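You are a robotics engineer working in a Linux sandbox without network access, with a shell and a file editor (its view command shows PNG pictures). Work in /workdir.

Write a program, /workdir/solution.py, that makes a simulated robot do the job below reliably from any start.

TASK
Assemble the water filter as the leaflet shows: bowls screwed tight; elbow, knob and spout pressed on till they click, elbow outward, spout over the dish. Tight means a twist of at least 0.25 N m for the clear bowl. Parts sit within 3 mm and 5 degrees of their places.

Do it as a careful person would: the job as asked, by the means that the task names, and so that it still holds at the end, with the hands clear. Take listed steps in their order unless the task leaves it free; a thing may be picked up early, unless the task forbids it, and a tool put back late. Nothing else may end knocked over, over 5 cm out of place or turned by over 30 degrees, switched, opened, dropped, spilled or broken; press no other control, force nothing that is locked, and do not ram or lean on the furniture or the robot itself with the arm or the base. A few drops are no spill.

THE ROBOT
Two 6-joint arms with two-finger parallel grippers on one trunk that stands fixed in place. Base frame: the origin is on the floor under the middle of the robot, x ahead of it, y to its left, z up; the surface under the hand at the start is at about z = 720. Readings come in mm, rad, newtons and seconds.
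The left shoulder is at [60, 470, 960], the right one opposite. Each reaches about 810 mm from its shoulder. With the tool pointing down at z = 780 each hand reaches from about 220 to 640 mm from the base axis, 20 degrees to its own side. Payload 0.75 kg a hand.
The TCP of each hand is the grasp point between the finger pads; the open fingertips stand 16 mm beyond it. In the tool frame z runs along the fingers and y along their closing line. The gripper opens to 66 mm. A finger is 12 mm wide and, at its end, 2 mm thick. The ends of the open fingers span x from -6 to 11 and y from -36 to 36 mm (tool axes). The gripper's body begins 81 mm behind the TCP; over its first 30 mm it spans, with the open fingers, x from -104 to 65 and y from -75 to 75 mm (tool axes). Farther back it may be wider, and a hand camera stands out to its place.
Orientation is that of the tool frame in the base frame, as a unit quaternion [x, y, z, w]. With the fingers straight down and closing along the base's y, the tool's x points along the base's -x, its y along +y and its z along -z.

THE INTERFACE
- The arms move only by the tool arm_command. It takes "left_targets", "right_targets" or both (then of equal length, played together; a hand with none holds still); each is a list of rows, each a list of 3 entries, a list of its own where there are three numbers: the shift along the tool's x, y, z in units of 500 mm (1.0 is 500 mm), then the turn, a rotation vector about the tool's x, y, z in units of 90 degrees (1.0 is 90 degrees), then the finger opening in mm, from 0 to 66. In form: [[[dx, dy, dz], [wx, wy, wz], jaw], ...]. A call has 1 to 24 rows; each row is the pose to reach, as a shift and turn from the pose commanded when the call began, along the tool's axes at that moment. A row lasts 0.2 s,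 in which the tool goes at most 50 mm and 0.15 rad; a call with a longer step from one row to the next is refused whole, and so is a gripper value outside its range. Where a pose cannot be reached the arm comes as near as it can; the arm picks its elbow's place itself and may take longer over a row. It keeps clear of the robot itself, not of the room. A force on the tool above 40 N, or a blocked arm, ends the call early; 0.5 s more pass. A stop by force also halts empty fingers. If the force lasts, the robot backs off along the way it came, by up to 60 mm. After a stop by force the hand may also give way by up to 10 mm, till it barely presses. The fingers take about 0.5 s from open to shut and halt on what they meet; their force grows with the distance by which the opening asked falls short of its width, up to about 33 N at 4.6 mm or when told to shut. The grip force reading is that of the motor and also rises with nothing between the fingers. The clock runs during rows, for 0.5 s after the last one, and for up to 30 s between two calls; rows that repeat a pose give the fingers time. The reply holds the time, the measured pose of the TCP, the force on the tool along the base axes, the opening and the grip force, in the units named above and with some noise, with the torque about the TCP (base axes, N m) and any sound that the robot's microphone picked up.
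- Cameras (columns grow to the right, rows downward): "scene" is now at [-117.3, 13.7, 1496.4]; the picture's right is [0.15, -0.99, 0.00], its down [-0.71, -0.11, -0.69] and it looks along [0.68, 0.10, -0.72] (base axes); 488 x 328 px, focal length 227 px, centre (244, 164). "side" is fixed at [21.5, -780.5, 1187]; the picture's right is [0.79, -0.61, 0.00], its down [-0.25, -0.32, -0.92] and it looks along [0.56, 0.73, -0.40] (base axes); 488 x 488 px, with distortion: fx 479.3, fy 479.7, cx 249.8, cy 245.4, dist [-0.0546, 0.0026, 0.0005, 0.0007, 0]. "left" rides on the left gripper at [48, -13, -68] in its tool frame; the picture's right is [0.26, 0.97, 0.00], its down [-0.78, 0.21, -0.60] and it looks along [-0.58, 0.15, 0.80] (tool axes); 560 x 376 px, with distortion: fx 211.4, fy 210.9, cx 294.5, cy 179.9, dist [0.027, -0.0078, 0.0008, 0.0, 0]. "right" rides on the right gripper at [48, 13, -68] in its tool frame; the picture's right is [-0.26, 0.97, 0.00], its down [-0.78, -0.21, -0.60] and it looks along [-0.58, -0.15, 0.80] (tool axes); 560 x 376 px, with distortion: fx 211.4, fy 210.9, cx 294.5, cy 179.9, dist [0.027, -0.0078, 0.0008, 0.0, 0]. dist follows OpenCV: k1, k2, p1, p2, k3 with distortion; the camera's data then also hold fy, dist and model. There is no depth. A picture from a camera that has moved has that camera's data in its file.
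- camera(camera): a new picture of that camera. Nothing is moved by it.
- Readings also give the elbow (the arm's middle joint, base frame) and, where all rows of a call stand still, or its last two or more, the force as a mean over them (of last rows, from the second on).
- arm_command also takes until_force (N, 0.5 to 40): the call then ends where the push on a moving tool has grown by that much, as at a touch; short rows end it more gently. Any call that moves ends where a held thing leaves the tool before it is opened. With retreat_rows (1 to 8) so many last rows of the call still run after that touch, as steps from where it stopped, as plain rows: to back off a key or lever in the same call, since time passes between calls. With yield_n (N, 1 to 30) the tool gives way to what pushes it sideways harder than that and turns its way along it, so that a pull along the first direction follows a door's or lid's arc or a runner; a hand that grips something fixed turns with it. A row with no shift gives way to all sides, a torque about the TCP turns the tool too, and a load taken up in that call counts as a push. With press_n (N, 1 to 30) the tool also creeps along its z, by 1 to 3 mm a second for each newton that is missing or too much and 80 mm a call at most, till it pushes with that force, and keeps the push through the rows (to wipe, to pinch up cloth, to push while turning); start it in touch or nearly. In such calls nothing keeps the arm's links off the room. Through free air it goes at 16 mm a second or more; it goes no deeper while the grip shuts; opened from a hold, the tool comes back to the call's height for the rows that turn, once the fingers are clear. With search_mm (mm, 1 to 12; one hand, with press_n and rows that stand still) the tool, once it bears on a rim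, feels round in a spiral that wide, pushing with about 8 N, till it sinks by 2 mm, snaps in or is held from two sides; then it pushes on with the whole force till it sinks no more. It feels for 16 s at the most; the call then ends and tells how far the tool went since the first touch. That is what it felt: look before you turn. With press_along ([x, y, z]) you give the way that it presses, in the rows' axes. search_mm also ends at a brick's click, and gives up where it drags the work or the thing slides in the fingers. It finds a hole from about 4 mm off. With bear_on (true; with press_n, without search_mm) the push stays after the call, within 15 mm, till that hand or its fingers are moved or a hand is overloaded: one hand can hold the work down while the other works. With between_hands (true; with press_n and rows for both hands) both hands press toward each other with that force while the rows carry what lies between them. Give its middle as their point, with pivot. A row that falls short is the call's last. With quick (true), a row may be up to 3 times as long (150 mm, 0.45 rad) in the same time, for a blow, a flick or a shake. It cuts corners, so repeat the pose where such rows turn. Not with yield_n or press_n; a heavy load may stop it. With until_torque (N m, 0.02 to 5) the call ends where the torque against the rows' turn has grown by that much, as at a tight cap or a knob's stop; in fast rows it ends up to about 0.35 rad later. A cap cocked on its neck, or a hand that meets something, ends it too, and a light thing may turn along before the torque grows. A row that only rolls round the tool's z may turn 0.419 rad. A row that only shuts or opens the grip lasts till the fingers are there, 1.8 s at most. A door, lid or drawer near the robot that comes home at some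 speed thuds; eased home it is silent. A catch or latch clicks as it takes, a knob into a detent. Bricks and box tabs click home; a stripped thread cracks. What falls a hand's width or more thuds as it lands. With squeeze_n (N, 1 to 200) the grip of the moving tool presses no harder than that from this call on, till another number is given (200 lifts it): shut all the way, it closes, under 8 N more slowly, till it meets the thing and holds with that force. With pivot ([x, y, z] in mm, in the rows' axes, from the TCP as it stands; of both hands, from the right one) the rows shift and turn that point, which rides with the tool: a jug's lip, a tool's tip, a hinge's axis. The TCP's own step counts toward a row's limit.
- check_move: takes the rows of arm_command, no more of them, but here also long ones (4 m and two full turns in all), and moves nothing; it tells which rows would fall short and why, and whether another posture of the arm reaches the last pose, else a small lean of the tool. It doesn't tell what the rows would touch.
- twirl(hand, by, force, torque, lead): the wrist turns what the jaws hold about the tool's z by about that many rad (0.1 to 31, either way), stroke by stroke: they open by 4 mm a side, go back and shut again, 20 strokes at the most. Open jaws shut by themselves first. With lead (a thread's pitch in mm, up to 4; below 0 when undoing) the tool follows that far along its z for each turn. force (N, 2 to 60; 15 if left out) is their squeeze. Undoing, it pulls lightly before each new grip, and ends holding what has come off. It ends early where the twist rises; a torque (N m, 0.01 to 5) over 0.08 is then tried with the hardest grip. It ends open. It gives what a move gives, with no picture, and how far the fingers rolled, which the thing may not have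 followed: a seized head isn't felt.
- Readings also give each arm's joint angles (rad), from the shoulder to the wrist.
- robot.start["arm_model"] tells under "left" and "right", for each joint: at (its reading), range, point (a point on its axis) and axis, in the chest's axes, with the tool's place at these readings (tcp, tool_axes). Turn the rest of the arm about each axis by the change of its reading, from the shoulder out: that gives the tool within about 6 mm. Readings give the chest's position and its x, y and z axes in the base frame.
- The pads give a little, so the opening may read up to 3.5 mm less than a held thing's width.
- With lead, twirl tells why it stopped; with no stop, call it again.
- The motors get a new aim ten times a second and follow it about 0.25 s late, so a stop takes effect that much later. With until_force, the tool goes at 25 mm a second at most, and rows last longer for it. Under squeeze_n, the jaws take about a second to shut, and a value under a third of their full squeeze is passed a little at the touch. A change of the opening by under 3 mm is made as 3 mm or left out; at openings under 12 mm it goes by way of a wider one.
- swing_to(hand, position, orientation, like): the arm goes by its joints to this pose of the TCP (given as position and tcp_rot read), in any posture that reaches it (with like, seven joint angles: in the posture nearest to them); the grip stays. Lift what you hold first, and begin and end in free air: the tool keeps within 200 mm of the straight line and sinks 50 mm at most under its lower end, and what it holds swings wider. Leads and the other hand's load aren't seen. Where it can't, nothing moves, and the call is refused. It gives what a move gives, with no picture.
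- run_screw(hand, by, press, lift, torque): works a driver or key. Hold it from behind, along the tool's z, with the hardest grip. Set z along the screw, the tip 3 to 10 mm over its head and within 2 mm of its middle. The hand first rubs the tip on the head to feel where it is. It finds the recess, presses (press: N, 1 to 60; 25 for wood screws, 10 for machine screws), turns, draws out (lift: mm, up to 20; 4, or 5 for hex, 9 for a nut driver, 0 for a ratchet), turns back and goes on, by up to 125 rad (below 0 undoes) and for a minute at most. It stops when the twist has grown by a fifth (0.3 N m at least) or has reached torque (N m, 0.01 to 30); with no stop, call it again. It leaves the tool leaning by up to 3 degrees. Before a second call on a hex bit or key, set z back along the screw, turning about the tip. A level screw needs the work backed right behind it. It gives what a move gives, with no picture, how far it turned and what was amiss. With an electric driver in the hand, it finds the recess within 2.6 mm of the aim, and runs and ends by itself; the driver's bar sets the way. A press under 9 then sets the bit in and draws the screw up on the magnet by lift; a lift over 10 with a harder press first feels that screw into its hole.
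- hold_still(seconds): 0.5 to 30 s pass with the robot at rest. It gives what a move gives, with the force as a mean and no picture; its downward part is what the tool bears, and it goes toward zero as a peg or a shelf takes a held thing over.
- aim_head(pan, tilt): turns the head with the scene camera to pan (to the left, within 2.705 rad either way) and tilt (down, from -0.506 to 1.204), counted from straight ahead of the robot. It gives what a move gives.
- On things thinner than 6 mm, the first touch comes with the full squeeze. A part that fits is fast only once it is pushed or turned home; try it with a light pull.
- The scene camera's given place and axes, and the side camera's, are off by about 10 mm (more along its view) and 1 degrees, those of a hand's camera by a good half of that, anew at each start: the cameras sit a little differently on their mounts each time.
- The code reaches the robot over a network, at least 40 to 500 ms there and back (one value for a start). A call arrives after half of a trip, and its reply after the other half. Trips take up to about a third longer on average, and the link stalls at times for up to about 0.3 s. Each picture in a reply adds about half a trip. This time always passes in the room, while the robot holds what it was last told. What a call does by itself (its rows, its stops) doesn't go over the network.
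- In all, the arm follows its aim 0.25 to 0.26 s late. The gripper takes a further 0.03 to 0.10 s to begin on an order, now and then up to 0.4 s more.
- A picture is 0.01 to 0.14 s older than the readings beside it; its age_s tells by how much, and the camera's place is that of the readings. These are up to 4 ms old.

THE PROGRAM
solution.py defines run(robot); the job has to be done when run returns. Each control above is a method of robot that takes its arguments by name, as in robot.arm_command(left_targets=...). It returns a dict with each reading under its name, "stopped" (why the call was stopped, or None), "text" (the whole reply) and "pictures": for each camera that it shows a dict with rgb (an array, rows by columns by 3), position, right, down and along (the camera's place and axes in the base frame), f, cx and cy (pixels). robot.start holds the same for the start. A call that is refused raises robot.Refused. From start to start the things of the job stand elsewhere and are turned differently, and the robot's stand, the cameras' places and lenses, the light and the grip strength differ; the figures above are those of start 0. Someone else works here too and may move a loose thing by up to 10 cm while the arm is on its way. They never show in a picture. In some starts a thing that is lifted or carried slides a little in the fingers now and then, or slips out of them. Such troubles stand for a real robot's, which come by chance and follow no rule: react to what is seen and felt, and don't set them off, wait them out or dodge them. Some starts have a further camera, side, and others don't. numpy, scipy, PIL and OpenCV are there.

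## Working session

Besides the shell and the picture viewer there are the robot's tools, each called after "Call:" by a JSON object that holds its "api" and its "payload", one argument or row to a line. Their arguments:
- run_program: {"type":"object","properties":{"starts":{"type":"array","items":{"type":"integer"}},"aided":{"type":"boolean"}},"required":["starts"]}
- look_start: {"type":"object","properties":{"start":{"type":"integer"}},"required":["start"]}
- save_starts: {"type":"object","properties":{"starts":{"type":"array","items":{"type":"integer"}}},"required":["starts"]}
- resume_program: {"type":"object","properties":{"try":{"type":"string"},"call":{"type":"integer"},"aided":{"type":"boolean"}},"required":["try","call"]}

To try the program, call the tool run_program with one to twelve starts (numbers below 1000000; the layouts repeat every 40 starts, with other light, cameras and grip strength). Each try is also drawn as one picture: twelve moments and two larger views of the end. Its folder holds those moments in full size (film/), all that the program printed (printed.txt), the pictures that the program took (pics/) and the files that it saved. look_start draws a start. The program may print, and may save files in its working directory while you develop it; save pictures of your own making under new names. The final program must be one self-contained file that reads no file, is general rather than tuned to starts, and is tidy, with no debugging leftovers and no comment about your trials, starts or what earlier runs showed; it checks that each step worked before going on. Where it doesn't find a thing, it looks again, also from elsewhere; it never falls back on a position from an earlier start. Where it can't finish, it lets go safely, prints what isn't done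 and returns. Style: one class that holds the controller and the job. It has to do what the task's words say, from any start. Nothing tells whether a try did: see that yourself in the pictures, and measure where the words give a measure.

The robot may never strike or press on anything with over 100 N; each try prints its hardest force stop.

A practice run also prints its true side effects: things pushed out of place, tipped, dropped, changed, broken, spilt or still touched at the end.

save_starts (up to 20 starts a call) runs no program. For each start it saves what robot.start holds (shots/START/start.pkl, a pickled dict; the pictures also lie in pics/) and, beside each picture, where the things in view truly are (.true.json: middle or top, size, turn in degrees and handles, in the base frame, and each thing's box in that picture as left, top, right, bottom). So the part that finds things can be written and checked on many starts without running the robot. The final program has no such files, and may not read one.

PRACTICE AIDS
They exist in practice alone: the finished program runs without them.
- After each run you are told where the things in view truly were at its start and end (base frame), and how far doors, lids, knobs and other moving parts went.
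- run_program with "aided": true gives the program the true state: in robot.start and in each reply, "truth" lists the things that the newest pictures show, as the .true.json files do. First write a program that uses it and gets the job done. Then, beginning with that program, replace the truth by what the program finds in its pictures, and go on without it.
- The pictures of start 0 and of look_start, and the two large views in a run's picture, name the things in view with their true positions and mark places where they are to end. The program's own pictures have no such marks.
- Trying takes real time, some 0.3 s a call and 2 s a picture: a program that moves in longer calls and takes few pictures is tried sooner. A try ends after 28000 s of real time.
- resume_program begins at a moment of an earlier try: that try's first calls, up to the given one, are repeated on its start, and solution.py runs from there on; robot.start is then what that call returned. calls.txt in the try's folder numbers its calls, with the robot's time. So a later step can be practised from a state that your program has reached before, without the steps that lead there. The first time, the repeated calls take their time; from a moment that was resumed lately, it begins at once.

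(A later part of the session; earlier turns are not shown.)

```bash
cd /workdir; cat dev/src/a_geo.py dev/src/b_vis.py
```

```text
"""Assembles the water filter with two soft arms and the cameras on their hands.

Lengths are in mm and angles in rad. A pose is a 4 x 4 matrix in the robot's base frame.
"""
from types import SimpleNamespace as NS

import cv2
import numpy as np
from scipy.sparse.csgraph import dijkstra
from scipy.spatial.transform import Rotation

cv2.setNumThreads(1)
X, Y, Z = np.eye(3)
TABLE = 720.0


# ---------------------------------------------------------------- geometry

def dot(a, b):
    return np.einsum('...i,...i', a, b)


def norm(v):
    return np.sqrt(dot(v, v))


def unit(v):
    v = np.asarray(v, float)
    return v / np.maximum(norm(v), 1e-9)[..., None]


def cross(a, b):
    return a[..., [1, 2, 0]] * b[..., [2, 0, 1]] - a[..., [2, 0, 1]] * b[..., [1, 2, 0]]


def shift(p):
    """The pose, or the poses, that shift by p."""
    p = np.asarray(p, float)
    T = np.tile(np.eye(4), p.shape[:-1] + (1, 1))
    T[..., :3, 3] = p
    return T


def spin(axis, angle):
    """The pose, or the poses, that turn about axis 0, 1 or 2."""
    T = np.tile(np.eye(4), np.shape(angle) + (1, 1))
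    i, j = (axis + 1) % 3, (axis + 2) % 3
    T[..., i, i] = T[..., j, j] = np.cos(angle)
    T[..., j, i] = np.sin(angle)
    T[..., i, j] = -T[..., j, i]
    return T


def frame(origin, z, x):
    """The pose with this origin and z axis whose x axis comes nearest to x."""
    z = unit(z)
    y = unit(cross(z, np.asarray(x, float)))
    T = shift(origin + 0 * y)
    T[..., :3, :3] = np.stack(np.broadcast_arrays(cross(y, z), y, z), -1)
    return T


def inv(T):
    back = shift(-np.einsum('...ji,...j', T[..., :3, :3], T[..., :3, 3]))
    back[..., :3, :3] = np.swapaxes(T[..., :3, :3], -1, -2)
    return back


def carry(T, points):
    """Points of a frame, seen from outside of it."""
    origin = T[..., :3, 3] if np.ndim(points) == 1 else T[..., None, :3, 3]
    return np.asarray(points, float) @ np.swapaxes(T[..., :3, :3], -1, -2) + origin


def twist(x):
    """The pose of a shift and a rotation vector."""
    T = shift(x[..., :3])
    T[..., :3, :3] = Rotation.from_rotvec(x[..., 3:]).as_matrix()
    return T


def untwist(T):
    return np.concatenate([T[..., :3, 3], Rotation.from_matrix(T[..., :3, :3]).as_rotvec()], -1)


def angle(a, b):
    return np.arccos(np.clip(dot(unit(a), unit(b)), -1, 1))


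def belief(mm, degrees, axes=np.eye(4)):
    """The information matrix of a pose that is known this well along and about some axes, given in its frame."""
    spread = np.r_[np.broadcast_to(mm, 3), np.radians(np.broadcast_to(degrees, 3))]
    J = untwist(inv(axes) @ twist(1e-4 * np.eye(6)) @ axes) * 1e4 / spread
    return J @ J.T


def mesh(*ranges):
    """All combinations of the given values, one flat array for each range."""
    return [a.ravel() for a in np.meshgrid(*ranges, indexing='ij')]


# ---------------------------------------------------------------- the arms

SIDES = dict(left=1, right=-1)
LINKS = ((2, (0, 0, 0)), (1, (59.6, 0, 300)), (1, (0, 0, 300)), (2, (0, 0, 0)), (1, (0, 0, 0)), (2, (0, 0, 199.75)))
LOW = np.array([-2.0, -1.7, 0.5, -2.9, 0.25, -2.95])
HIGH = np.array([2.0, 1.2, 2.75, 2.9, 2.12, 2.95])
# How far each joint trails its aim: by itself, for each N m of weight, and the same two against its motion.
LAG = np.array([[0, 0, 5.5, 0], [6.5, -3.6, 7, 0.8], [0, -3.2, 5.5, 0], [0, 0, 1.5, 0], [-1.5, 0, 1.5, 0], [0, 0, 3, 0]]) * 1e-3
ERROR_SPREAD = np.r_[8, 8, 8, np.radians([1.5, 2, 2, 4, 4, 4]), 0.7, 0.7, 0.7, np.radians([0.3, 0.3, 0.3])]


def links(root, q):
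    """The frames at the far end of each link, for joint angles q."""
    T, frames = shift(root), []
    for j, (axis, length) in enumerate(LINKS):
        T = T @ spin(axis, q[..., j]) @ shift(length)
        frames.append(T)
    return frames


def joints_for(root, T):
    """The joint angles that give the tool poses T. Out of reach, the elbow comes out straight."""
    wrist = T[..., :3, 3] - T[..., :3, 2] * LINKS[5][1][2] - root
    (offset, _, upper), lower = LINKS[1][1], LINKS[2][1][2]
    kink, upper = np.arctan2(offset, upper), np.hypot(offset, upper)
    waist = np.arctan2(wrist[..., 1], wrist[..., 0])
    bend = np.arccos(np.clip((dot(wrist, wrist) - upper ** 2 - lower ** 2) / (2 * upper * lower), -1, 1))
    shoulder = angle(wrist, Z) - np.arctan2(lower * np.sin(bend), upper + lower * np.cos(bend)) - kink
    M = spin(1, -shoulder - bend - kink) @ spin(2, -waist) @ T
    return np.stack([waist, shoulder, bend + kink, np.arctan2(M[..., 1, 2], M[..., 0, 2]),
                     np.arccos(np.clip(M[..., 2, 2], -1, 1)), np.arctan2(M[..., 2, 1], -M[..., 2, 0])], -1)


def lag_terms(q, trend):
    """What each joint's lag depends on: the torque of the arm's weight and which way it last went."""
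    frames = links(np.zeros(3), q)
    F = [T[..., :3, 3] for T in frames]
    masses = ((0.8, F[1] / 2), (0.7, (F[1] + F[2]) / 2), (0.9, 0.45 * F[5] + 0.55 * F[2]))
    torque = np.stack([sum(dot(frames[j][..., :3, LINKS[j][0]], cross(centre - F[min(j - 1, 2) if j else 0], -9.81e-3 * mass * Z))
                           for mass, centre in masses[max(0, min(j - 1, 2)):]) for j in range(6)], -1)
    return np.stack(np.broadcast_arrays(1.0, torque, trend, trend * np.abs(torque)), -1)


def pointing(place, heading, tilt, roll=0.0):
    """A tool pose that leans by tilt from straight down toward heading, the camera behind it."""
    return shift(place) @ spin(2, heading) @ spin(1, np.pi - tilt) @ spin(2, roll)


# ---------------------------------------------------------------- seeing

# Log brightness, red over green, blue over green, and the spreads of brightness and hue.
COLOURS = dict(white=(0.6, 0, 0, 0.4, 0.15), shade=(-0.1, 0, 0, 0.4, 0.15), grey=(0.25, 0, 0.02, 0.6, 0.14),
               black=(-1.3, -0.05, 0, 0.5, 0.18), slate=(-0.8, -0.04, 0.04, 0.45, 0.15), chrome=(0.1, 0, 0, 1.5, 0.14),
               blue=(-0.3, -0.55, 0.5, 0.7, 0.28), red=(-0.25, 0.98, -0.1, 0.6, 0.33), orange=(-0.4, 0.5, -0.5, 0.6, 0.25),
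               green=(-0.45, -0.8, -0.5, 0.6, 0.28), brass=(-0.2, 0.25, -0.9, 0.6, 0.35), wood=(-0.1, 0.35, -0.42, 0.6, 0.2),
               table=(-0.15, -0.235, -0.2, 0.5, 0.12), glass=(-0.45, -0.26, -0.11, 0.3, 0.08), finger=(-1.5, 0, 0, 0.6, 0.3))
NAMES = list(COLOURS)
TONES = np.array(list(COLOURS.values()), np.float32)
BLUR = 0.3  # Pixels by which an outline looks drawn in.


def tone(rgb):
    log = np.log(rgb + 0.08)
    return np.stack([np.log(rgb.mean(-1) + 0.02), log[..., 0] - log[..., 1], log[..., 2] - log[..., 1]], -1)


def likeness(tones, known):
    """How like a known colour the tones are, from 0 to 1."""
    d = tones - known[..., :3]
    d = (d[..., 0] / known[..., 3]) ** 2 + (d[..., 1] ** 2 + d[..., 2] ** 2) / known[..., 4] ** 2
    return 1 / (1 + 0.5 * d + 0.25 * d * d)


def shape(rounds=(), boxes=(), tubes=(), lines=(), step=3.0):
    """The edges and solids of a thing, as short pieces of rounded creases between two faces.

    rounds: foot, axis, length, radius, bore, bevel, colours of side, end and bore, and letters
    for what shows (side, foot, top; in capitals, the bore's rim). boxes: corners, bevel, colour.
    tubes: points, radius, colour. lines: ends, outward direction, number of pieces, colour.
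    """
    rows, solids = [], []

    def add(points, tangent, face_a, face_b, radius, colour_a, colour_b):
        rest = np.tile([radius, NAMES.index(colour_a), NAMES.index(colour_b)], (len(points), 1))
        rows.append(np.hstack([points] + [np.broadcast_to(v, points.shape) for v in (tangent, face_a, face_b)] + [rest]))

    def along(length):
        count = max(1, round(length / step))
        return (np.arange(count)[:, None] + 0.5) / count

    for foot, axis, length, radius, bore, bevel, colours, shows in rounds:
        side, end, inner = (colours.split() * 3)[:3]
        foot, axis = np.array(foot, float), unit(axis)
        turn = 2 * np.pi * along(max(2 * np.pi * radius, 12 * step))
        across = unit(cross(axis, X if abs(axis[0]) < 0.9 else Y))
        out = np.cos(turn) * across + np.sin(turn) * cross(axis, across)
        solids.append(np.r_[foot, axis, length, radius, bore])
        if 's' in shows:
            add(foot + axis * length * along(length), axis, 0, 0, radius, side, side)
        for letter, centre, up in (('f', foot, -axis), ('t', foot + axis * length, axis)):
            if letter in shows:
                add(centre - up * bevel + out * (radius - bevel), cross(axis, out), up, out, bevel, end, side)
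            if letter.upper() in shows:
                add(centre + out * bore, cross(axis, out), up, -out, 0, end, inner)
    for low, high, bevel, colour in boxes:
        low, size = np.add(low, bevel), np.subtract(high, low) - 2 * bevel
        for i, s, t in zip(*mesh(range(3), (0, 1), (0, 1))):
            e, f, g = np.roll(np.eye(3), -i, 0)
            if i == 2 or (t, s)[i]:
                add(low + size * (s * f + t * g + e * along(size[i] / 2)), e, f * (2 * s - 1), g * (2 * t - 1), bevel, colour, colour)
    for points, radius, colour in tubes:
            add(a + (b - a) * along(norm(b - a)), unit(b - a), 0, 0, radius, colour, colour)
            solids.append(np.r_[a, unit(b - a), norm(b - a), radius, 0])
    for a, b, out, count, colour in lines:
        add(a + (b - a) * along(count * step), unit(b - a), out, out, 0, colour, colour)
    A = np.concatenate(rows)
    return NS(points=A[:, :3], tangent=A[:, 3:6], face_a=A[:, 6:9], face_b=A[:, 9:12], radius=A[:, 12:13],
              colour_a=A[:, 13].astype(int), colour_b=A[:, 14].astype(int), solids=np.reshape(solids, (-1, 9)),
              boxes=[(np.add(low, 0.4 * bevel), np.subtract(high, 0.4 * bevel)) for low, high, bevel, _ in boxes])


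def hidden(form, eye, points, grow=-0.3):
    """Which points the solids of a shape hide from the eye."""
    ray, far = unit(points - eye), norm(points - eye)[:, None] - 0.7
    foot, axis, (length, radius, bore) = form.solids[:, :3], form.solids[:, 3:6], form.solids[:, 6:].T
    start = eye - foot
    start_z, ray_z = dot(start, axis), ray @ axis.T + 1e-9
    slope = np.maximum(1 - ray_z ** 2, 1e-9)
    middle, miss = (ray_z * start_z - ray @ start.T) / slope, dot(start, start) - start_z ** 2
    wall, hole = (np.sqrt(np.maximum(middle ** 2 - (miss - r * r) / slope, 0))
                  for r in (radius + grow, np.maximum(bore - grow, 0) * (bore > 0)))
    ends = np.array([-grow - start_z, length + grow - start_z])[:, None] / ray_z
    enter = np.maximum(np.maximum(ends.min(0), middle - wall), 0)
    leave = np.minimum(np.minimum(ends.max(0), middle + wall), far)
    hollow = np.maximum(np.minimum(leave, middle + hole) - np.maximum(enter, middle - hole), 0)
    covered = (leave - enter - hollow > 0.05).any(1)
    for low, high in form.boxes:
        ends = np.array([low - grow - eye, high + grow - eye])[:, None] / (ray + 1e-9)
        covered |= np.minimum(ends.max(0).min(1), far[:, 0]) > np.maximum(ends.min(0).max(1), 0)
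    return covered


def contour(form, eye, keep=None):
    """The outlines and the borders between colours that a shape shows to the eye."""
    view = eye - form.points
    view -= form.tangent * dot(view, form.tangent)[:, None]
    sine, view = np.minimum(form.radius / (norm(view)[:, None] + 1e-9), 1), unit(view)
    aside, count = cross(form.tangent, view) * np.sqrt(1 - sine ** 2), len(view)
    normal = np.concatenate([sine * view + aside, sine * view - aside, unit(form.face_a + form.face_b)])
    source, facing_a, facing_b = np.arange(3 * count) % count, dot(view, form.face_a), dot(view, form.face_b)
    points = form.points[source] + normal * form.radius[source]
    out = np.concatenate([normal[:2 * count], form.face_b - form.face_a])
    colour = np.concatenate([np.where(facing_a > 0, form.colour_a, form.colour_b)] * 2 + [form.colour_a])
    if keep is None:
        shown = (dot(normal, form.face_a[source]) >= 0) & (dot(normal, form.face_b[source]) >= 0)
        shown[2 * count:] = (facing_a > 0.1) & (facing_b > 0.1) & (form.colour_a != form.colour_b)
        keep = np.flatnonzero(shown)
        keep = keep[~hidden(form, eye, points[keep])]
    return NS(points=points[keep], tangent=form.tangent[source[keep]], out=out[keep], colour=colour[keep], keep=keep)


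def table_colour(rgb):
    """The mean colour of the green table in a picture, which serves as white balance."""
    pixels = rgb[::3, ::3].reshape(-1, 3).astype(np.float32) + 1
    red, blue = np.log(pixels[:, [0, 2]] / pixels[:, 1:2]).T
    green = (red + blue < -0.33) & (red < -0.1) & (red > -0.7) & (blue < -0.05) & (pixels[:, 1] > 45)
    return np.median(pixels[green], 0) if green.mean() > 0.02 else None


def camera_pose(picture):
    return frame(np.array(picture['position'], float), picture['along'], picture['right'])


def make_view(picture, table):
    """A picture in balanced colours, with its lens and its camera's pose as the robot gives it."""
    rgb = cv2.GaussianBlur(picture['rgb'].astype(np.float32), (0, 0), 0.6) * np.float32([0.77, 1, 0.8] / table)
    return NS(rgb=rgb, focal=np.array([picture['f'], picture.get('fy', picture['f'])]),
              centre=np.array([picture['cx'], picture['cy']]) - 0.5, dist=picture.get('dist', np.zeros(5)),
              pose=camera_pose(picture), free=np.ones(rgb.shape[:2], np.uint8))


def project(view, points):
    """The pixels of points in the camera's frame."""
    depth = np.maximum(points[..., 2], 1.0)
    x, y = points[..., 0] / depth, points[..., 1] / depth
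    r, (k1, k2, p1, p2, k3) = np.minimum(x * x + y * y, 4), view.dist
    gain = 1 + r * (k1 + r * (k2 + r * k3))
    return np.stack([x * gain + 2 * p1 * x * y + p2 * (r + 2 * x * x),
                     y * gain + 2 * p2 * x * y + p1 * (r + 2 * y * y)], -1) * view.focal + view.centre


def sample(image, pixels):
    pixels = pixels.astype(np.float32)
    values = cv2.remap(image, pixels.reshape(-1, *pixels.shape[-2:]), None, cv2.INTER_LINEAR)
    return values.reshape(pixels.shape[:-1] + image.shape[2:])


def find_edges(view, form, T, reach, others=()):
    """Seeks a shape's edges within reach pixels. T and the poses of others are in the camera's frame."""
    lines = contour(form, inv(T)[:3, 3])
    points, turn = carry(T, lines.points), T[:3, :3].T
    pixels = project(view, points)
    tangent, out = (project(view, points + 0.1 * v @ turn) - pixels for v in (lines.tangent, lines.out))
    normal = unit(tangent[:, ::-1] * [1, -1])
    normal *= np.sign(dot(normal, out))[:, None]
    seen = (points[:, 2] > 15) & (pixels > 3).all(1) & (pixels < np.array(view.free.shape[::-1]) - 4).all(1)
    if seen.any():
        seen &= sample(view.free, pixels) > 0
    for other, pose in others:
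        seen[seen] = ~hidden(other, inv(pose)[:3, 3], carry(inv(pose), points[seen]), 1.0)
    edges = NS(points=lines.points[seen], normal=normal[seen], at=pixels[seen], keep=lines.keep[seen],
               colour=lines.colour[seen], size=10 * norm(tangent[seen]), weight=np.zeros(seen.sum()))
    if not seen.any():
        return edges
    steps = np.arange(-reach - 2, reach + 3.0)
    probes = edges.at[:, None] + steps[:, None] * edges.normal[:, None]
    rgb, free = sample(view.rgb, probes), sample(view.free, probes) > 0
    like, slope = likeness(tone(rgb), TONES[edges.colour][:, None]), norm(rgb[:, 2:] - rgb[:, :-2])
    before, here, after = slope[:, :-2], slope[:, 1:-1], slope[:, 2:]
    leaves_colour = np.maximum(like[:, :-4], like[:, 1:-3]) - np.minimum(like[:, 4:], like[:, 3:-1])
    score = np.clip(3 * leaves_colour, 0, 1) * np.minimum(here / 0.25, 1)
    score *= (here >= before) & (here > after) & free[:, :-4] & free[:, 4:]
    best = np.arange(len(score)), np.argmax(score * np.exp(-0.5 * (steps[2:-2] / (0.7 * reach + 0.5)) ** 2), 1)
    fine = 0.5 * (before - after)[best] / np.minimum((before - 2 * here + after)[best], -1e-6)
    edges.weight = score[best] * (score[best] > 0.1)
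    edges.at = edges.at + (steps[2:-2][best[1]] + (fine + BLUR) * (edges.weight > 0))[:, None] * edges.normal
    return edges


def misses(view, edges, T):
    """How many pixels each edge is missed by, and how a twist of the shape changes that."""
    points = carry(T, edges.points)
    pixels = project(view, points + 0.01 * np.r_[np.zeros((1, 3)), T[:3, :3].T][:, None])
    slope = 100 * dot(edges.normal, pixels[1:] - pixels[0]).T
    return dot(edges.normal, edges.at - pixels[0]), np.c_[slope, cross(edges.points, slope)]


def fit(views, form, guess, known, reaches=(12, 8, 5, 3, 2), others=(), start=None):
    """Moves a shape till its edges lie on those in the views. known is the information on the guess."""
    T, eyes = guess if start is None else start, [inv(view.pose) for view in views]
    for reach in reaches:
        found = [find_edges(view, form, eye @ T, reach, [(f, eye @ pose) for f, pose in others])
                 for view, eye in zip(views, eyes)]
        trust = np.concatenate([edges.weight * np.minimum(edges.size / 1.5, 1) for edges in found])
        if (trust > 0).sum() < 6:
            return NS(pose=T, share=0.0, count=0, info=0 * known, edges=found)
        for scale in (0.6, 0.3, 0.25):
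            miss, J = map(np.concatenate, zip(*(misses(v, e, eye @ T) for v, e, eye in zip(views, found, eyes))))
            weighted = J.T * trust / ((1 + (miss / (scale * reach)) ** 2) * (0.7 + 0.15 * reach)) ** 2
            T = T @ twist(np.linalg.solve(weighted @ J + known, weighted @ miss - known @ untwist(inv(guess) @ T)))
    hit = (trust > 0) & (np.abs(miss) < 1.2)
    return NS(pose=T, share=hit.mean(), count=int(hit.sum()), info=weighted @ J, edges=found)


def finger_lines(width, depth):
    """For each finger its outer edge and its pad's far edge, at these depths behind the tip."""
    depth = np.asarray(depth, float)[:, None]
    outer = [8.2, width / 2 + 2.08, 16] + depth * [0.203, 0.435, -1]
    pad = [-1.5, width / 2 - 0.07, 16] + depth * [-0.363, 0.101, -1]
    return [(side, outer * [1, side, 1], pad * [1, side, 1]) for side in (1, -1)]


def finger_shape(width):
    lines = []
    for side, outer, pad in finger_lines(width, (0, 2, 45, 55)):
        lines += [(outer[1], outer[2], X, 30, 'finger'), (pad[1], pad[3], -side * Y, 30, 'finger'),
                  (pad[0] + 6.7 * X, pad[0] + 1.7 * X, Z, 10, 'finger')]
    return shape(lines=lines)


def mask_fingers(view, mount, width):
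    for _, outer, pad in finger_lines(width, np.linspace(0, 80, 9)):
        points = carry(inv(mount), np.r_[outer, pad, outer[:1] - 2 * X])
        hull = cv2.convexHull(project(view, points[points[:, 2] > 4]).round().astype(np.int32))
        cv2.fillConvexPoly(view.free, hull, 0)
        cv2.polylines(view.free, [hull], True, 0, 3)


# ---------------------------------------------------------------- the table as a chart

CELL = 4.0
CHART = np.stack(np.meshgrid(np.arange(60, 900, CELL), np.arange(-760, 760, CELL), indexing='ij'), -1)


def chart(views, colour, height):
    """For each cell at this height over the table, how far the views agree on this colour."""
    points = np.dstack([CHART, np.full(CHART.shape[:2], TABLE + height)])
    total, count = 0, 0
    for view in views:
        local = carry(inv(view.pose), points)
        pixels = project(view, local)
        seen = sample(view.free, pixels) * (local[..., 2] > 0.4 * norm(local))
        total = total + seen * likeness(tone(sample(view.rgb, pixels)), TONES[NAMES.index(colour)])
        count = count + seen
    return total / (count + 0.1)


def match(charts, probes, yaws):
    """The best score and yaw in each cell of a pattern of probes: colour, height, weight and places."""
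    scores = np.zeros((len(yaws),) + CHART.shape[:2], np.float32)
    for colour, height, weight, places in probes:
        padded = np.pad(charts(colour, height).astype(np.float32), 70) * (weight / len(places))
        for score, yaw in zip(scores, yaws):
            for i, j in (np.asarray(places) @ spin(2, yaw)[:2, :2].T / CELL + 70).round().astype(int):
                score += padded[i:i + score.shape[0], j:j + score.shape[1]]
    return scores.max(0), np.asarray(yaws)[scores.argmax(0)]
```

```bash
cd /workdir; cat dev/src/c_models.py dev/src/d_robot.py
```

```text
# ---------------------------------------------------------------- the things

NECKS = (133.7, 46.5, -40.7)
DECK, NECK_TOP, TRAY, PEG_TOP = 27.5, 42.7, 9.7, 41.4
INLET, TAP, OUTLET, SEAT = (0.2, 198.8), (-27.9, -113.9), (24.25, -114), (0, -185)
UPRIGHT = np.eye(4)
AROUND = np.radians(np.arange(0, 360, 15))
STAND_OFF, LIFT = 55.0, 40.0
PAD = np.array([2.5, 0, 9])


def bulk(rounds=(), boxes=()):
    """The room that a thing takes: cylinders (foot, axis, length, radius, bore) and boxes (corners)."""
    rounds = [(np.array(foot, float), unit(axis), *sizes) for foot, axis, *sizes in rounds]
    balls, turn = [], np.linspace(0, 2 * np.pi, 10, endpoint=False)
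    for foot, axis, length, radius, _ in rounds:
        if length > 2 * radius or radius < 6:
            heights = np.linspace(min(radius, length / 2), max(length - radius, length / 2), int(length / max(radius, 8)) + 1)
            balls += [np.r_[foot + height * axis, radius] for height in heights]
        if radius >= 6:
            rim = carry(frame(foot, axis, axis[[1, 2, 0]]), radius * np.c_[np.cos(turn), np.sin(turn), 0 * turn])
            balls += list(np.c_[np.r_[rim, rim + length * axis], np.zeros(20)])
    balls += [np.r_[corner, 0] for low, high in boxes for corner in zip(*mesh(*zip(low, high)))]
    return NS(rounds=rounds, boxes=np.reshape(boxes, (-1, 2, 3)), balls=np.array(balls))


def distance(room, points):
    """How far points, given in a thing's frame, are outside of it."""
    beyond = []
    for foot, axis, length, radius, bore in room.rounds:
        height = (points - foot) @ axis
        out = norm(points - foot - height[..., None] * axis)
        beyond.append(np.stack([np.maximum(out - radius, bore - out) if bore else out - radius, np.maximum(-height, height - length)], -1))
    beyond += [np.maximum(low - points, points - high) for low, high in room.boxes]
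    return np.min([norm(np.maximum(b, 0)) + np.minimum(b.max(-1), 0) for b in beyond], 0)


def hand_balls(side, width):
    """Balls that cover the hand at this opening, as x, y, z and radius in the tool's frame."""
    balls = [(x, y * (width / 2 + out), 16 - depth, 0.03 * depth)
             for depth in (0, 6, 13, 22, 33, 46, 62) for y in (1, -1) for x in (8 + 0.25 * depth, -3 - 0.36 * depth)
             for out in (0.1 * depth, 2.3 + min(0.435 * depth, 25))]
    balls += [(x, y, -84, 23) for x in (-14, 8) for y in (-58, -29, 0, 29, 58)]
    balls += [(44, -10 * side, -75, 25), (-96, 0, -111, 28), (-58, 0, -116, 26), (0, 0, -125, 34), (0, 0, -165, 34), (0, 0, -205, 42)]
    return np.array(balls)


def opening_for(width):
    return min(1.2 * width + 10, 66.0)


def grips(point, width, tilts, headings=(0,), pad=8.0, penalty=0.0):
    """Ways to hold a thing, with a point of it between the pads, pad mm beyond the TCP."""
    heading, tilt = np.radians(mesh(headings, tilts))
    return [(T, width, penalty) for T in pointing(np.array(point, float), heading, tilt) @ shift([-2.5, 0, -pad])]


def kind(form, room, holds, rests, rise, symmetric=True, squeeze=200, drop=0.0):
    """A kind of part. Its origin is where it meets its seat, and z points up from there."""
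    poses, widths, penalties = map(np.array, zip(*holds))
    return NS(form=form, room=room, holds=poses, widths=widths, penalties=penalties, rests=rests, rise=rise,
              symmetric=symmetric, squeeze=squeeze, drop=drop)


def lying(height, droop=0.0, roll=0.0):
    return shift(height * Z) @ spin(1, np.radians(90 + droop)) @ spin(2, np.radians(roll))


def ring_kind():
    turn = np.linspace(0, 2 * np.pi, 49)
    form = shape(tubes=[(np.c_[27 * np.cos(turn), 27 * np.sin(turn), 0 * turn + 2], 2.0, 'red')])
    return kind(form, bulk([((0, 0, 0), Z, 4, 29, 25)]), grips((0, 27, 2), 4, range(-60, 61, 10), (0, 180), pad=12), [UPRIGHT], 12, drop=19)


def candle_kind(colour):
    form = shape([((0, 0, 0), Z, 4.5, 20.4, 0, 0.7, 'grey', 'f'), ((0, 0, 4.5), Z, 85.5, 19.8, 0, 0, colour, 's'),
                  ((0, 0, 90), Z, 4.5, 20.4, 6.4, 0.7, 'grey grey black', 'tTf')])
    holds = grips((0, 0, 78), 40, range(-90, 91, 10)) + grips((0, 0, 58), 40, range(-90, 91, 15), penalty=0.3)
    return kind(form, bulk([((0, 0, 0), Z, 95, 20.5, 0)]), holds, [UPRIGHT, lying(20.5)], 38)


def bowl_kind():
    form = shape([((0, 0, 0), Z, 16, 29, 24.6, 0.7, 'blue', 'sftFT'), ((0, 0, 16), Z, 83, 26, 25.99, 5, 'glass', 'st')])
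    holds = grips((0, 0, 80), 52, range(-100, 101, 10)) + grips((0, 0, 55), 52, range(-105, 106, 15), penalty=0.3)
    return kind(form, bulk([((0, 0, 0), Z, 16, 29, 0), ((0, 0, 16), Z, 83, 26, 0)]), holds, [UPRIGHT, lying(29.5, 2)], 104)


def elbow_kind():
    form = shape([((0, 0, 0), Z, 31, 9.6, 5, 0.7, 'blue', 'sf'), ((0, 0, 24), Z, 10, 9.6, 0, 3, 'blue', 't'),
                  ((0, 0, 24.8), X, 21.2, 6.1, 0, 0, 'blue', 's'), ((21.2, 0, 24.8), X, 5.1, 7.3, 0, 0.7, 'blue', 'sft')], step=1.5)
    holds = (grips((0, 0, 23), 19, range(-70, 71, 10), (0, 180))
             + grips((8.3, 0, 24.8), 36, range(-70, 71, 10), (90, -90), pad=10, penalty=1.0))
    return kind(form, bulk([((0, 0, 0), Z, 34, 9.6, 0), ((0, 0, 24.8), X, 26.3, 7.3, 0)]), holds,
                [UPRIGHT, lying(9.6, 2, 85), lying(9.6, 2, -85)], 25, symmetric=False)


def knob_kind():
    form = shape([((0, 0, 0), Z, 21, 14, 0, 1.5, 'green', 'sft')], step=2)
    return kind(form, bulk([((0, 0, 0), Z, 21, 14, 0)]), grips((0, 0, 13), 28, range(-70, 71, 10)), [UPRIGHT], 25)


def dish_kind():
    form = shape([((0, 0, 0), Z, 23.6, 28, 24.3, 0.7, 'slate slate black', 'sftT')])
    return kind(form, bulk([((0, 0, 0), Z, 24, 28, 0)]), grips((0, 0, 16), 56, range(-60, 61, 10), pad=10), [UPRIGHT], 20)


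def grid_kind():
    form = shape([((0, 0, 5), Z, 9, 28, 0, 0.7, 'chrome table', 't'), ((0, 0, 13.9), Z, 0.1, 28, 0, 0, 'table chrome', 't')])
    return kind(form, bulk([((0, 0, 0), Z, 14, 28, 0)]), grips((0, 0, 10), 56, range(-60, 61, 10), pad=12), [UPRIGHT], 20)


def spout_kind():
    x, z = np.array([(0, 30), (0, 130), (9, 143.5), (20, 151), (55, 152), (71, 145.5), (75, 132), (75.5, 112)]).T
    tube = np.c_[x, 0 * x, z]
    form = shape([((0, 0, 0), Z, 31, 9.8, 0, 0.7, 'chrome', 'sft')], tubes=[(tube, 4.1, 'chrome')])
    room = bulk([((0, 0, 0), Z, 31, 10.5, 0)] + [(a, b - a, norm(b - a), 4.5, 0) for a, b in zip(tube, tube[1:])])
    tilts = [sign * tilt for sign in (1, -1) for tilt in (35, 50, 65, 80, 95)]
    holds = (grips((0, 0, 75), 9, tilts, range(0, 360, 30), pad=11) + grips((0, 0, 110), 9, tilts, range(0, 360, 30), pad=11, penalty=0.3)
             + grips((0, 0, 18), 20, tilts, range(0, 360, 30), pad=10, penalty=0.3))
    return kind(form, room, holds, [lying(10.5, 2.5, 90), lying(10.5, 2.5, -90)], 25, symmetric=False)


def base_kind():
    necks = [((0, y, DECK), Z, NECK_TOP - DECK, 24.5, 21.05) for y in NECKS]
    spigots = [((0, y, DECK), Z, 22.1, 5.9, 0) for y in NECKS]
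    pegs = [((*place, DECK), Z, PEG_TOP - DECK, radius, 0) for place, radius in ((INLET, 4.8), (TAP, 3.9), (OUTLET, 6.4))]
    seat = ((*SEAT, TRAY), Z, 6.3, 32, 28.8)
    block, tray = ((-49.9, -141.5, 0), (49.9, 223.5, DECK)), ((-37.8, -223.5, 0), (37.8, -138.5, TRAY))
    form = shape([(*r, 0, 'white white shade', 'T') for r in necks + [seat]] + [(*r, 0, 'shade white', 't') for r in spigots]
                 + [(*r, 0.7, colour, 'st') for r, colour in zip(pegs, ('blue', 'brass', 'shade'))],
                 [(*block, 4.75, 'white'), (*tray, 1, 'white')])
    return NS(form=form, room=bulk(necks + spigots + pegs + [seat], [block, tray]))


KINDS = dict(ring=ring_kind(), sediment=candle_kind('shade'), carbon=candle_kind('black'), ceramic=candle_kind('orange'),
             bowl=bowl_kind(), elbow=elbow_kind(), knob=knob_kind(), dish=dish_kind(), grid=grid_kind(), spout=spout_kind())
BASE = base_kind()
BASE_PROBES = (('white', DECK, 1.0, np.c_[*mesh((-36, 36), np.linspace(-130, 210, 12))]),
               ('white', TRAY, 0.2, np.c_[*mesh((-20, 20), (-170, -205))]),
               ('table', DECK, 0.4, np.c_[*mesh((-90, 68), np.linspace(-130, 210, 8))]),
               ('table', DECK, 0.3, np.c_[*mesh((-30, 0, 30), (-250, 244))]))
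RACK = bulk(boxes=[((-141, -112, 0), (-80, 167, 4)), ((-101, -105, 0), (-93, 160, 12)), ((-128, -105, 0), (-120, 160, 12))])
STAND = bulk([((-14, -78, 0), Z, 116, 12, 0), ((8, -5, 0), Z, 20, 7, 0), ((8, 54, 0), Z, 20, 5, 0)], [((-29, -90, 0), (29, 90, 5))])
LEAFLET = bulk(boxes=[((-5, -215, 0), (100, 215, 302))])
UNSEEN = bulk(boxes=[((-500, -900, 0), (500, 900, 170)), ((150, -300, 0), (500, 300, 275))])
BENCH = bulk(boxes=[((-400, -700, 750), (158, 700, 835))])


class Trouble(Exception):
    """A step did not work out."""


class FilterAssembly:
    """The controller of the two arms and the job that they do."""

    def __init__(self, robot):
        self.robot, self.reply = robot, robot.start
        self.arms = [self.new_arm(name, side) for name, side in SIDES.items()]
        self.tables, self.sightings, self.base, self.things, self.fixtures = {}, [], None, [], []
        self.random = np.random.default_rng(0)

    def new_arm(self, name, side):
        arm = NS(name=name, side=side, root=np.array([60, 470 * side, 960.0]), errors=np.zeros(15), jaw=66.0, load=None,
                 home=np.array([0.15 * side, -0.25, 1.95, 0, 1.35, 0]), aim=None, adrift=True, trend=np.zeros(6),
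                 lag=LAG.copy(), lag_info=np.tile(np.diag([1, 10, 4, 100.0]), (6, 1, 1)))
        arm.mount = arm.given_mount = inv(self.read_pose(arm)) @ camera_pose(self.reply['pictures'][name])
        return arm

    # ------------------------------------------------------------ where the arms are

    def reading(self, arm, name):
        return np.array(self.reply[f'{arm.name}_{name}'], float)

    def read_pose(self, arm):
        return twist(np.r_[self.reading(arm, 'position'), Rotation.from_quat(self.reading(arm, 'tcp_rot')).as_rotvec()])

    def joints(self, arm):
        """The joint readings, from the tool's pose, which is read more finely than they are."""
        return joints_for(arm.root, self.read_pose(arm))

    def tool(self, arm, q=None, errors=None):
        """Where the tool truly is at these joint readings, or now."""
        q, errors = self.joints(arm) if q is None else q, arm.errors if errors is None else errors
        return links(arm.root + errors[:3], q + errors[3:9])[-1] @ twist(errors[9:])

    def solve(self, arm, T):
        """The joint readings that truly give the tool poses T."""
        return joints_for(arm.root + arm.errors[:3], T @ inv(twist(arm.errors[9:]))) - arm.errors[3:9]

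    # ------------------------------------------------------------ moving

    def swing(self, arm, q):
        """Goes to q through free air and thereby learns the commanded pose anew."""
        arm.aim = q + dot(arm.lag, lag_terms(q, 0))
        T = links(arm.root, arm.aim)[-1]
        self.reply = self.robot.swing_to(hand=arm.name, position=T[:3, 3].tolist(),
                                         orientation=Rotation.from_matrix(T[:3, :3]).as_quat().tolist())
        arm.adrift = False

    def bearing(self, arm):
        """Where each joint stands in its band of friction, from -1 to 1."""
        if arm.adrift:
            return arm.trend
        q = self.joints(arm)
        middle, top = (dot(arm.lag, lag_terms(q, trend)) for trend in (0, 1))
        return np.clip((arm.aim - q - middle) / np.maximum(top - middle, 1e-3), -1, 1)

    def send(self, arm, aims, **options):
        """Commands these joint angles, one row each. Tells why the arm stopped, if it did."""
        for first in range(0, len(aims), 24):
            batch = aims[first:first + 24]
            steps = untwist(inv(links(arm.root, arm.aim)[-1]) @ links(arm.root, batch)[-1])
            rows = [[(step[:3] / 500).tolist(), (step[3:] / (np.pi / 2)).tolist(), float(arm.jaw)] for step in steps]
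            self.reply = self.robot.arm_command(**{arm.name + '_targets': rows}, **options)
            arm.aim = batch[-1]
            if self.reply['stopped']:
                arm.aim, arm.adrift = self.joints(arm), True
                return self.reply['stopped']
        return None

    def follow(self, arm, path, pace=40.0, afresh=False, **options):
        """Follows a fine path of joint readings, easing in and out and making up for sag and friction.

        Afresh, the aims come from the model of the lag alone; else they go on from the last aim.
        """
        path = np.r_[[self.joints(arm)], path]
        T = links(arm.root, path)[-1]
        steps = untwist(inv(T[:-1]) @ T[1:])
        effort = np.max([norm(steps[:, :3]) / pace, norm(steps[:, 3:]) / 0.11, np.abs(np.diff(path, axis=0)).max(1) / 0.13], 0)
        effort = np.r_[0, np.cumsum(effort + 1e-9)]
        count = int(effort[-1] + 3) if effort[-1] > 0.5 else 1
        speed = np.minimum(3, np.minimum(np.arange(count + 1), count + 1 - np.arange(count + 1)))
        rows = np.stack([np.interp(np.cumsum(speed) / speed.sum() * effort[-1], effort, q) for q in path.T], 1)
        trends = [self.bearing(arm)]
        for step in np.diff(rows, axis=0):
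            trends.append(np.clip(trends[-1] + step / 0.002, -1, 1))
        terms, arm.trend = lag_terms(rows, np.array(trends)), trends[-1]
        aims = rows + dot(arm.lag, terms)
        fade = np.minimum(np.arange(count)[:, None] / 3, 1) if afresh else 0
        stopped = self.send(arm, aims[1:] + (arm.aim - aims[0]) * (1 - fade), **options)
        if afresh and count > 4 and not (stopped or arm.adrift):
            arm.lag_info += terms[-1][:, :, None] * terms[-1][:, None]
            gain = np.linalg.solve(arm.lag_info, terms[-1][..., None])[..., 0]
            arm.lag += gain * np.clip(rows[-1] - self.joints(arm), -0.01, 0.01)[:, None]
        return stopped

    def glide(self, arm, goal, pace=15.0, **options):
        """Moves the tool straight to a pose."""
        return self.follow(arm, self.line(arm, self.tool(arm), goal), pace, **options)

    def settle(self, arm, goal, point, axis, across=0.6):
        """Brings a point that rides with the tool to its place at the goal, most exactly across the axis.

        The big joints stick and slip, above all when they turn back, so small errors are left to the wrist.
        """
        weights = np.r_[np.diag([3.0, 3, 0.7]) @ frame(np.zeros(3), axis, axis[[1, 2, 0]] + 0.1)[:3, :3].T @ np.eye(3, 6),
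                        50 * np.eye(3, 6, 3)]

        def error(q):
            T = self.tool(arm, q)
            return np.concatenate([carry(goal, point) - carry(T, point), untwist(goal @ inv(T))[..., 3:]], -1)

        for attempt in range(6):
            q = self.joints(arm)
            miss, wanted = error(q), self.solve(arm, goal) - q
            free = np.abs(wanted) > np.where(wanted * self.bearing(arm) > 0, [4, 3, 6, 0, 0, 0], [8, 6, 12, 0, 0, 0]) * 1e-3
            if norm(cross(miss[:3], axis)) < across * (1 + attempt / 5) and not free[:3].any():
                break
            J = weights @ (miss - error(q + 1e-4 * np.eye(6))).T * 1e4 * free
            if self.follow(arm, [q + 0.85 * np.linalg.solve(J.T @ J + 400 * np.eye(6), J.T @ weights @ miss)]):
                break
        miss = error(self.joints(arm))
        self.note('settled', attempt, miss * [1, 1, 1, 57, 57, 57])
        return miss

    def arrive(self, arm, goal, point, way, across=0.6):
        """Comes to a pose along a way, stopping short at first so that no joint has to turn back."""
        self.glide(arm, shift(-3.5 * way) @ goal, 8)
        return self.settle(arm, goal, point, way, across)

    def press(self, arm, force, rows=2, **options):
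        """Pushes straight down with this force."""
        stopped = self.send(arm, np.tile(arm.aim, (rows, 1)), press_n=force, press_along=(-self.tool(arm)[2, :3]).tolist(), **options)
        arm.adrift = True
        return stopped

    def line(self, arm, start, goal):
        """The joint readings along a straight way of the tool."""
        step = untwist(inv(start) @ goal)
        count = int(max(norm(step[:3]) / 6, norm(step[3:]) / 0.04)) + 1
        return self.solve(arm, start @ twist(np.linspace(0, 1, count + 1)[1:, None] * step))

    def set_jaw(self, arm, opening, rows=1, **options):
        arm.jaw = opening
        self.send(arm, np.tile(arm.aim, (rows, 1)), **options)

    # ------------------------------------------------------------ looking

    def look(self, camera):
        """A new view from a hand or, with None, from the head."""
        name = camera.name if camera else 'scene'
        picture = self.robot.camera(camera=name)['pictures'][name]
        if name not in self.tables:
            self.tables[name] = table_colour(picture['rgb'])
        view = make_view(picture, self.tables[name])
        if camera:
            view.arm, view.width = camera, self.reading(camera, 'width')
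            view.q = joints_for(camera.root, view.pose @ inv(camera.given_mount))
            view.tool = self.tool(camera, view.q)
            view.pose = view.tool @ camera.mount
            mask_fingers(view, camera.mount, view.width)
        return view

    def calibrate_mount(self, arm):
        """Finds the camera's true place on the hand from the outlines of the fingers."""
        views = []
        for opening in (20, 42, 66):
            self.set_jaw(arm, opening, 3)
            views.append(self.look(arm))
            views[-1].free[:], views[-1].pose = 1, np.eye(4)
        forms, known, results = [finger_shape(view.width) for view in views], belief((5, 5, 10), 0.7), []
        for depth in (0, -14, 14):
            error = np.r_[0, 0, depth, 0, 0, 0.0]
            for reach in (45, 40, 30, 20, 14, 10, 6, 4, 3, 2):
                T, info, pull, hits = inv(arm.mount @ twist(error)), known, -known @ error, []
                for view, form in zip(views, forms):
                    edges = find_edges(view, form, T, reach)
                    miss, J = misses(view, edges, T)
                    slope = J[:, :3] @ T[:3, :3].T
                    J = -np.c_[slope, cross(carry(T, edges.points), slope)]
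                    weighted = J.T * edges.weight / ((1 + (2 * miss / reach) ** 2) * (0.7 + 0.15 * reach)) ** 2
                    info, pull = info + weighted @ J, pull + weighted @ miss
                    hits += list((edges.weight > 0) & (np.abs(miss) < 1))
                error += np.linalg.solve(info, pull)
            results.append((np.mean(hits), error))
        share, error = max(results, key=lambda result: result[0])
        self.note('mount', arm.name, share, error * [1, 1, 1, 100, 100, 100])
        if share > 0.6:
            arm.mount = arm.mount @ twist(error)
        return share > 0.6

    def sight_base(self, view, result):
        """Adds a sighting of the base and refits the errors of both arms and the base's place to all."""
        spread = 3 * np.linalg.inv(result.info + belief(50, 10)) + np.linalg.inv(belief(0.5, 0.12))
        self.sightings.append((view.arm.side, view.q, inv(view.arm.mount @ inv(view.pose) @ result.pose),
                               np.linalg.cholesky(np.linalg.inv(spread)).T))
        sides, q, seen, weights = map(np.array, zip(*self.sightings))

        def residuals(x):
            base, out = shift([x[0], x[1], TABLE]) @ spin(2, x[2]), np.zeros((len(q), 6))
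            for arm, errors in zip(self.arms, x[3:].reshape(2, -1)):
                own = sides == arm.side
                if own.any():
                    out[own] = untwist(seen[own] @ inv(self.tool(arm, q[own], errors)) @ base)
            return dot(weights, out[:, None])

        x = np.r_[self.base[:2, 3], untwist(self.base)[5], self.arms[0].errors, self.arms[1].errors]
        known = np.diag(np.r_[0, 0, 0, ERROR_SPREAD ** -2, ERROR_SPREAD ** -2])
        for scale in (100, 5, 3):
            miss = residuals(x)
            J = np.stack([1e4 * (residuals(x + 1e-4 * e) - miss).ravel() for e in np.eye(len(x))], 1)
            weighted = J.T * np.repeat(1 / (1 + dot(miss, miss) / scale ** 2), 6)
            x = x - np.linalg.solve(weighted @ J + known, weighted @ miss.ravel() + known @ x)
        self.base = shift([x[0], x[1], TABLE]) @ spin(2, x[2])
        self.arms[0].errors, self.arms[1].errors = x[3:].reshape(2, -1)
        view.pose = self.tool(view.arm, view.q) @ view.arm.mount
        return norm(residuals(x))

    def find_base(self):
        view = self.look(None)
        score, yaw = match(lambda colour, height: chart([view], colour, height), BASE_PROBES, np.radians(np.arange(-30, 31, 3)))
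        best = np.unravel_index(score.argmax(), score.shape)
        self.base = shift([*CHART[best], TABLE]) @ spin(2, yaw[best])
        self.note('base', score[best], self.base[:3, 3], yaw[best])

    def calibrate_arm(self, arm):
        """Looks at the base from many postures, to learn how the arm's readings err."""
        target = carry(self.base, np.c_[np.zeros(900), self.random.uniform(-90, 90, 900) + 40 * arm.side, np.full(900, DECK)])
        heading, tilt, roll, away = self.random.uniform((-1.0, 0, -1.2, 170), (1.0, 0.7, 1.2, 260), (900, 4)).T
        heading += np.arctan2(*(target - arm.root).T[1::-1])
        q = self.solve(arm, pointing(target, heading, tilt, roll) @ shift(away[:, None] * -Z))
        q = q[((q > LOW + 0.1) & (q < HIGH - 0.1)).all(1) & (np.abs(q[:, 5]) < 1.9)]
        q = q[self.clearance(arm, q, self.swept_balls(arm), self.obstacles()) > 20]
        tour = [q[np.argmin(norm(q - np.median(q, 0)))]]
        for _ in range(13):
            tour.append(q[np.argmax(norm((q[:, None] - tour) * [3, 2, 2, 1, 1.5, 0.7]).min(1))])
        good, tour = 0, tour[::-1]
        while tour and good < 10:
            self.travel(arm, tour.pop(int(np.argmin(norm(tour - self.joints(arm)))) if good else -1))
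            view = self.look(arm)
            if good < 3:
                starts = [self.base @ shift([x, y, 0]) for x, y in zip(*mesh((0, -30, 30) if not good else 0, (0, -24, 24, -48, 48)))]
                result = max((fit([view], BASE.form, T, belief(15, 4), (24, 16, 10, 6, 4)) for T in starts), key=lambda r: r.count)
                result = fit([view], BASE.form, result.pose, belief(50, 10), (4, 3, 2))
            else:
                result = fit([view], BASE.form, self.base, belief(15, 4), (14, 8, 5, 3, 2))
            self.note('view', arm.name, result.share, result.count, untwist(inv(self.base) @ result.pose) * [1, 1, 1, 57, 57, 57])
            if result.share > 0.65 and result.count > 120:
                misfit = self.sight_base(view, result)
                good += 1
        if good < 5:
            raise Trouble(f'the {arm.name} camera does not make out the base')
        self.note('errors', arm.name, arm.errors * np.repeat([1, 57, 57, 1, 57], 3), misfit, self.base[:3, 3])

    def overview(self, arm):
        """Views of this arm's half of the table from high above."""
        views, arm.jaw = [], 66.0
        for x, y, heading in ((400, 120, -0.5), (230, 170, -0.5), (200, 400, 0.1), (400, 300, 0.35), (460, 500, -0.35)):
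            self.travel(arm, self.solve(arm, pointing([x, y * arm.side, 965], heading * arm.side, 0)))
            views.append(self.look(arm))
        return views

    def calibrate(self):
        for arm in self.arms:
            self.swing(arm, arm.home)
        self.find_base()
        self.fixtures = [(UNSEEN, self.base)]
        views = []
        for arm in self.arms:
            self.calibrate_mount(arm)
            self.calibrate_arm(arm)
            views += self.overview(arm)
        for view in views:
            view.pose = self.tool(view.arm, view.q) @ view.arm.mount
        return views

    def note(self, *words, **extra):
        pass
```

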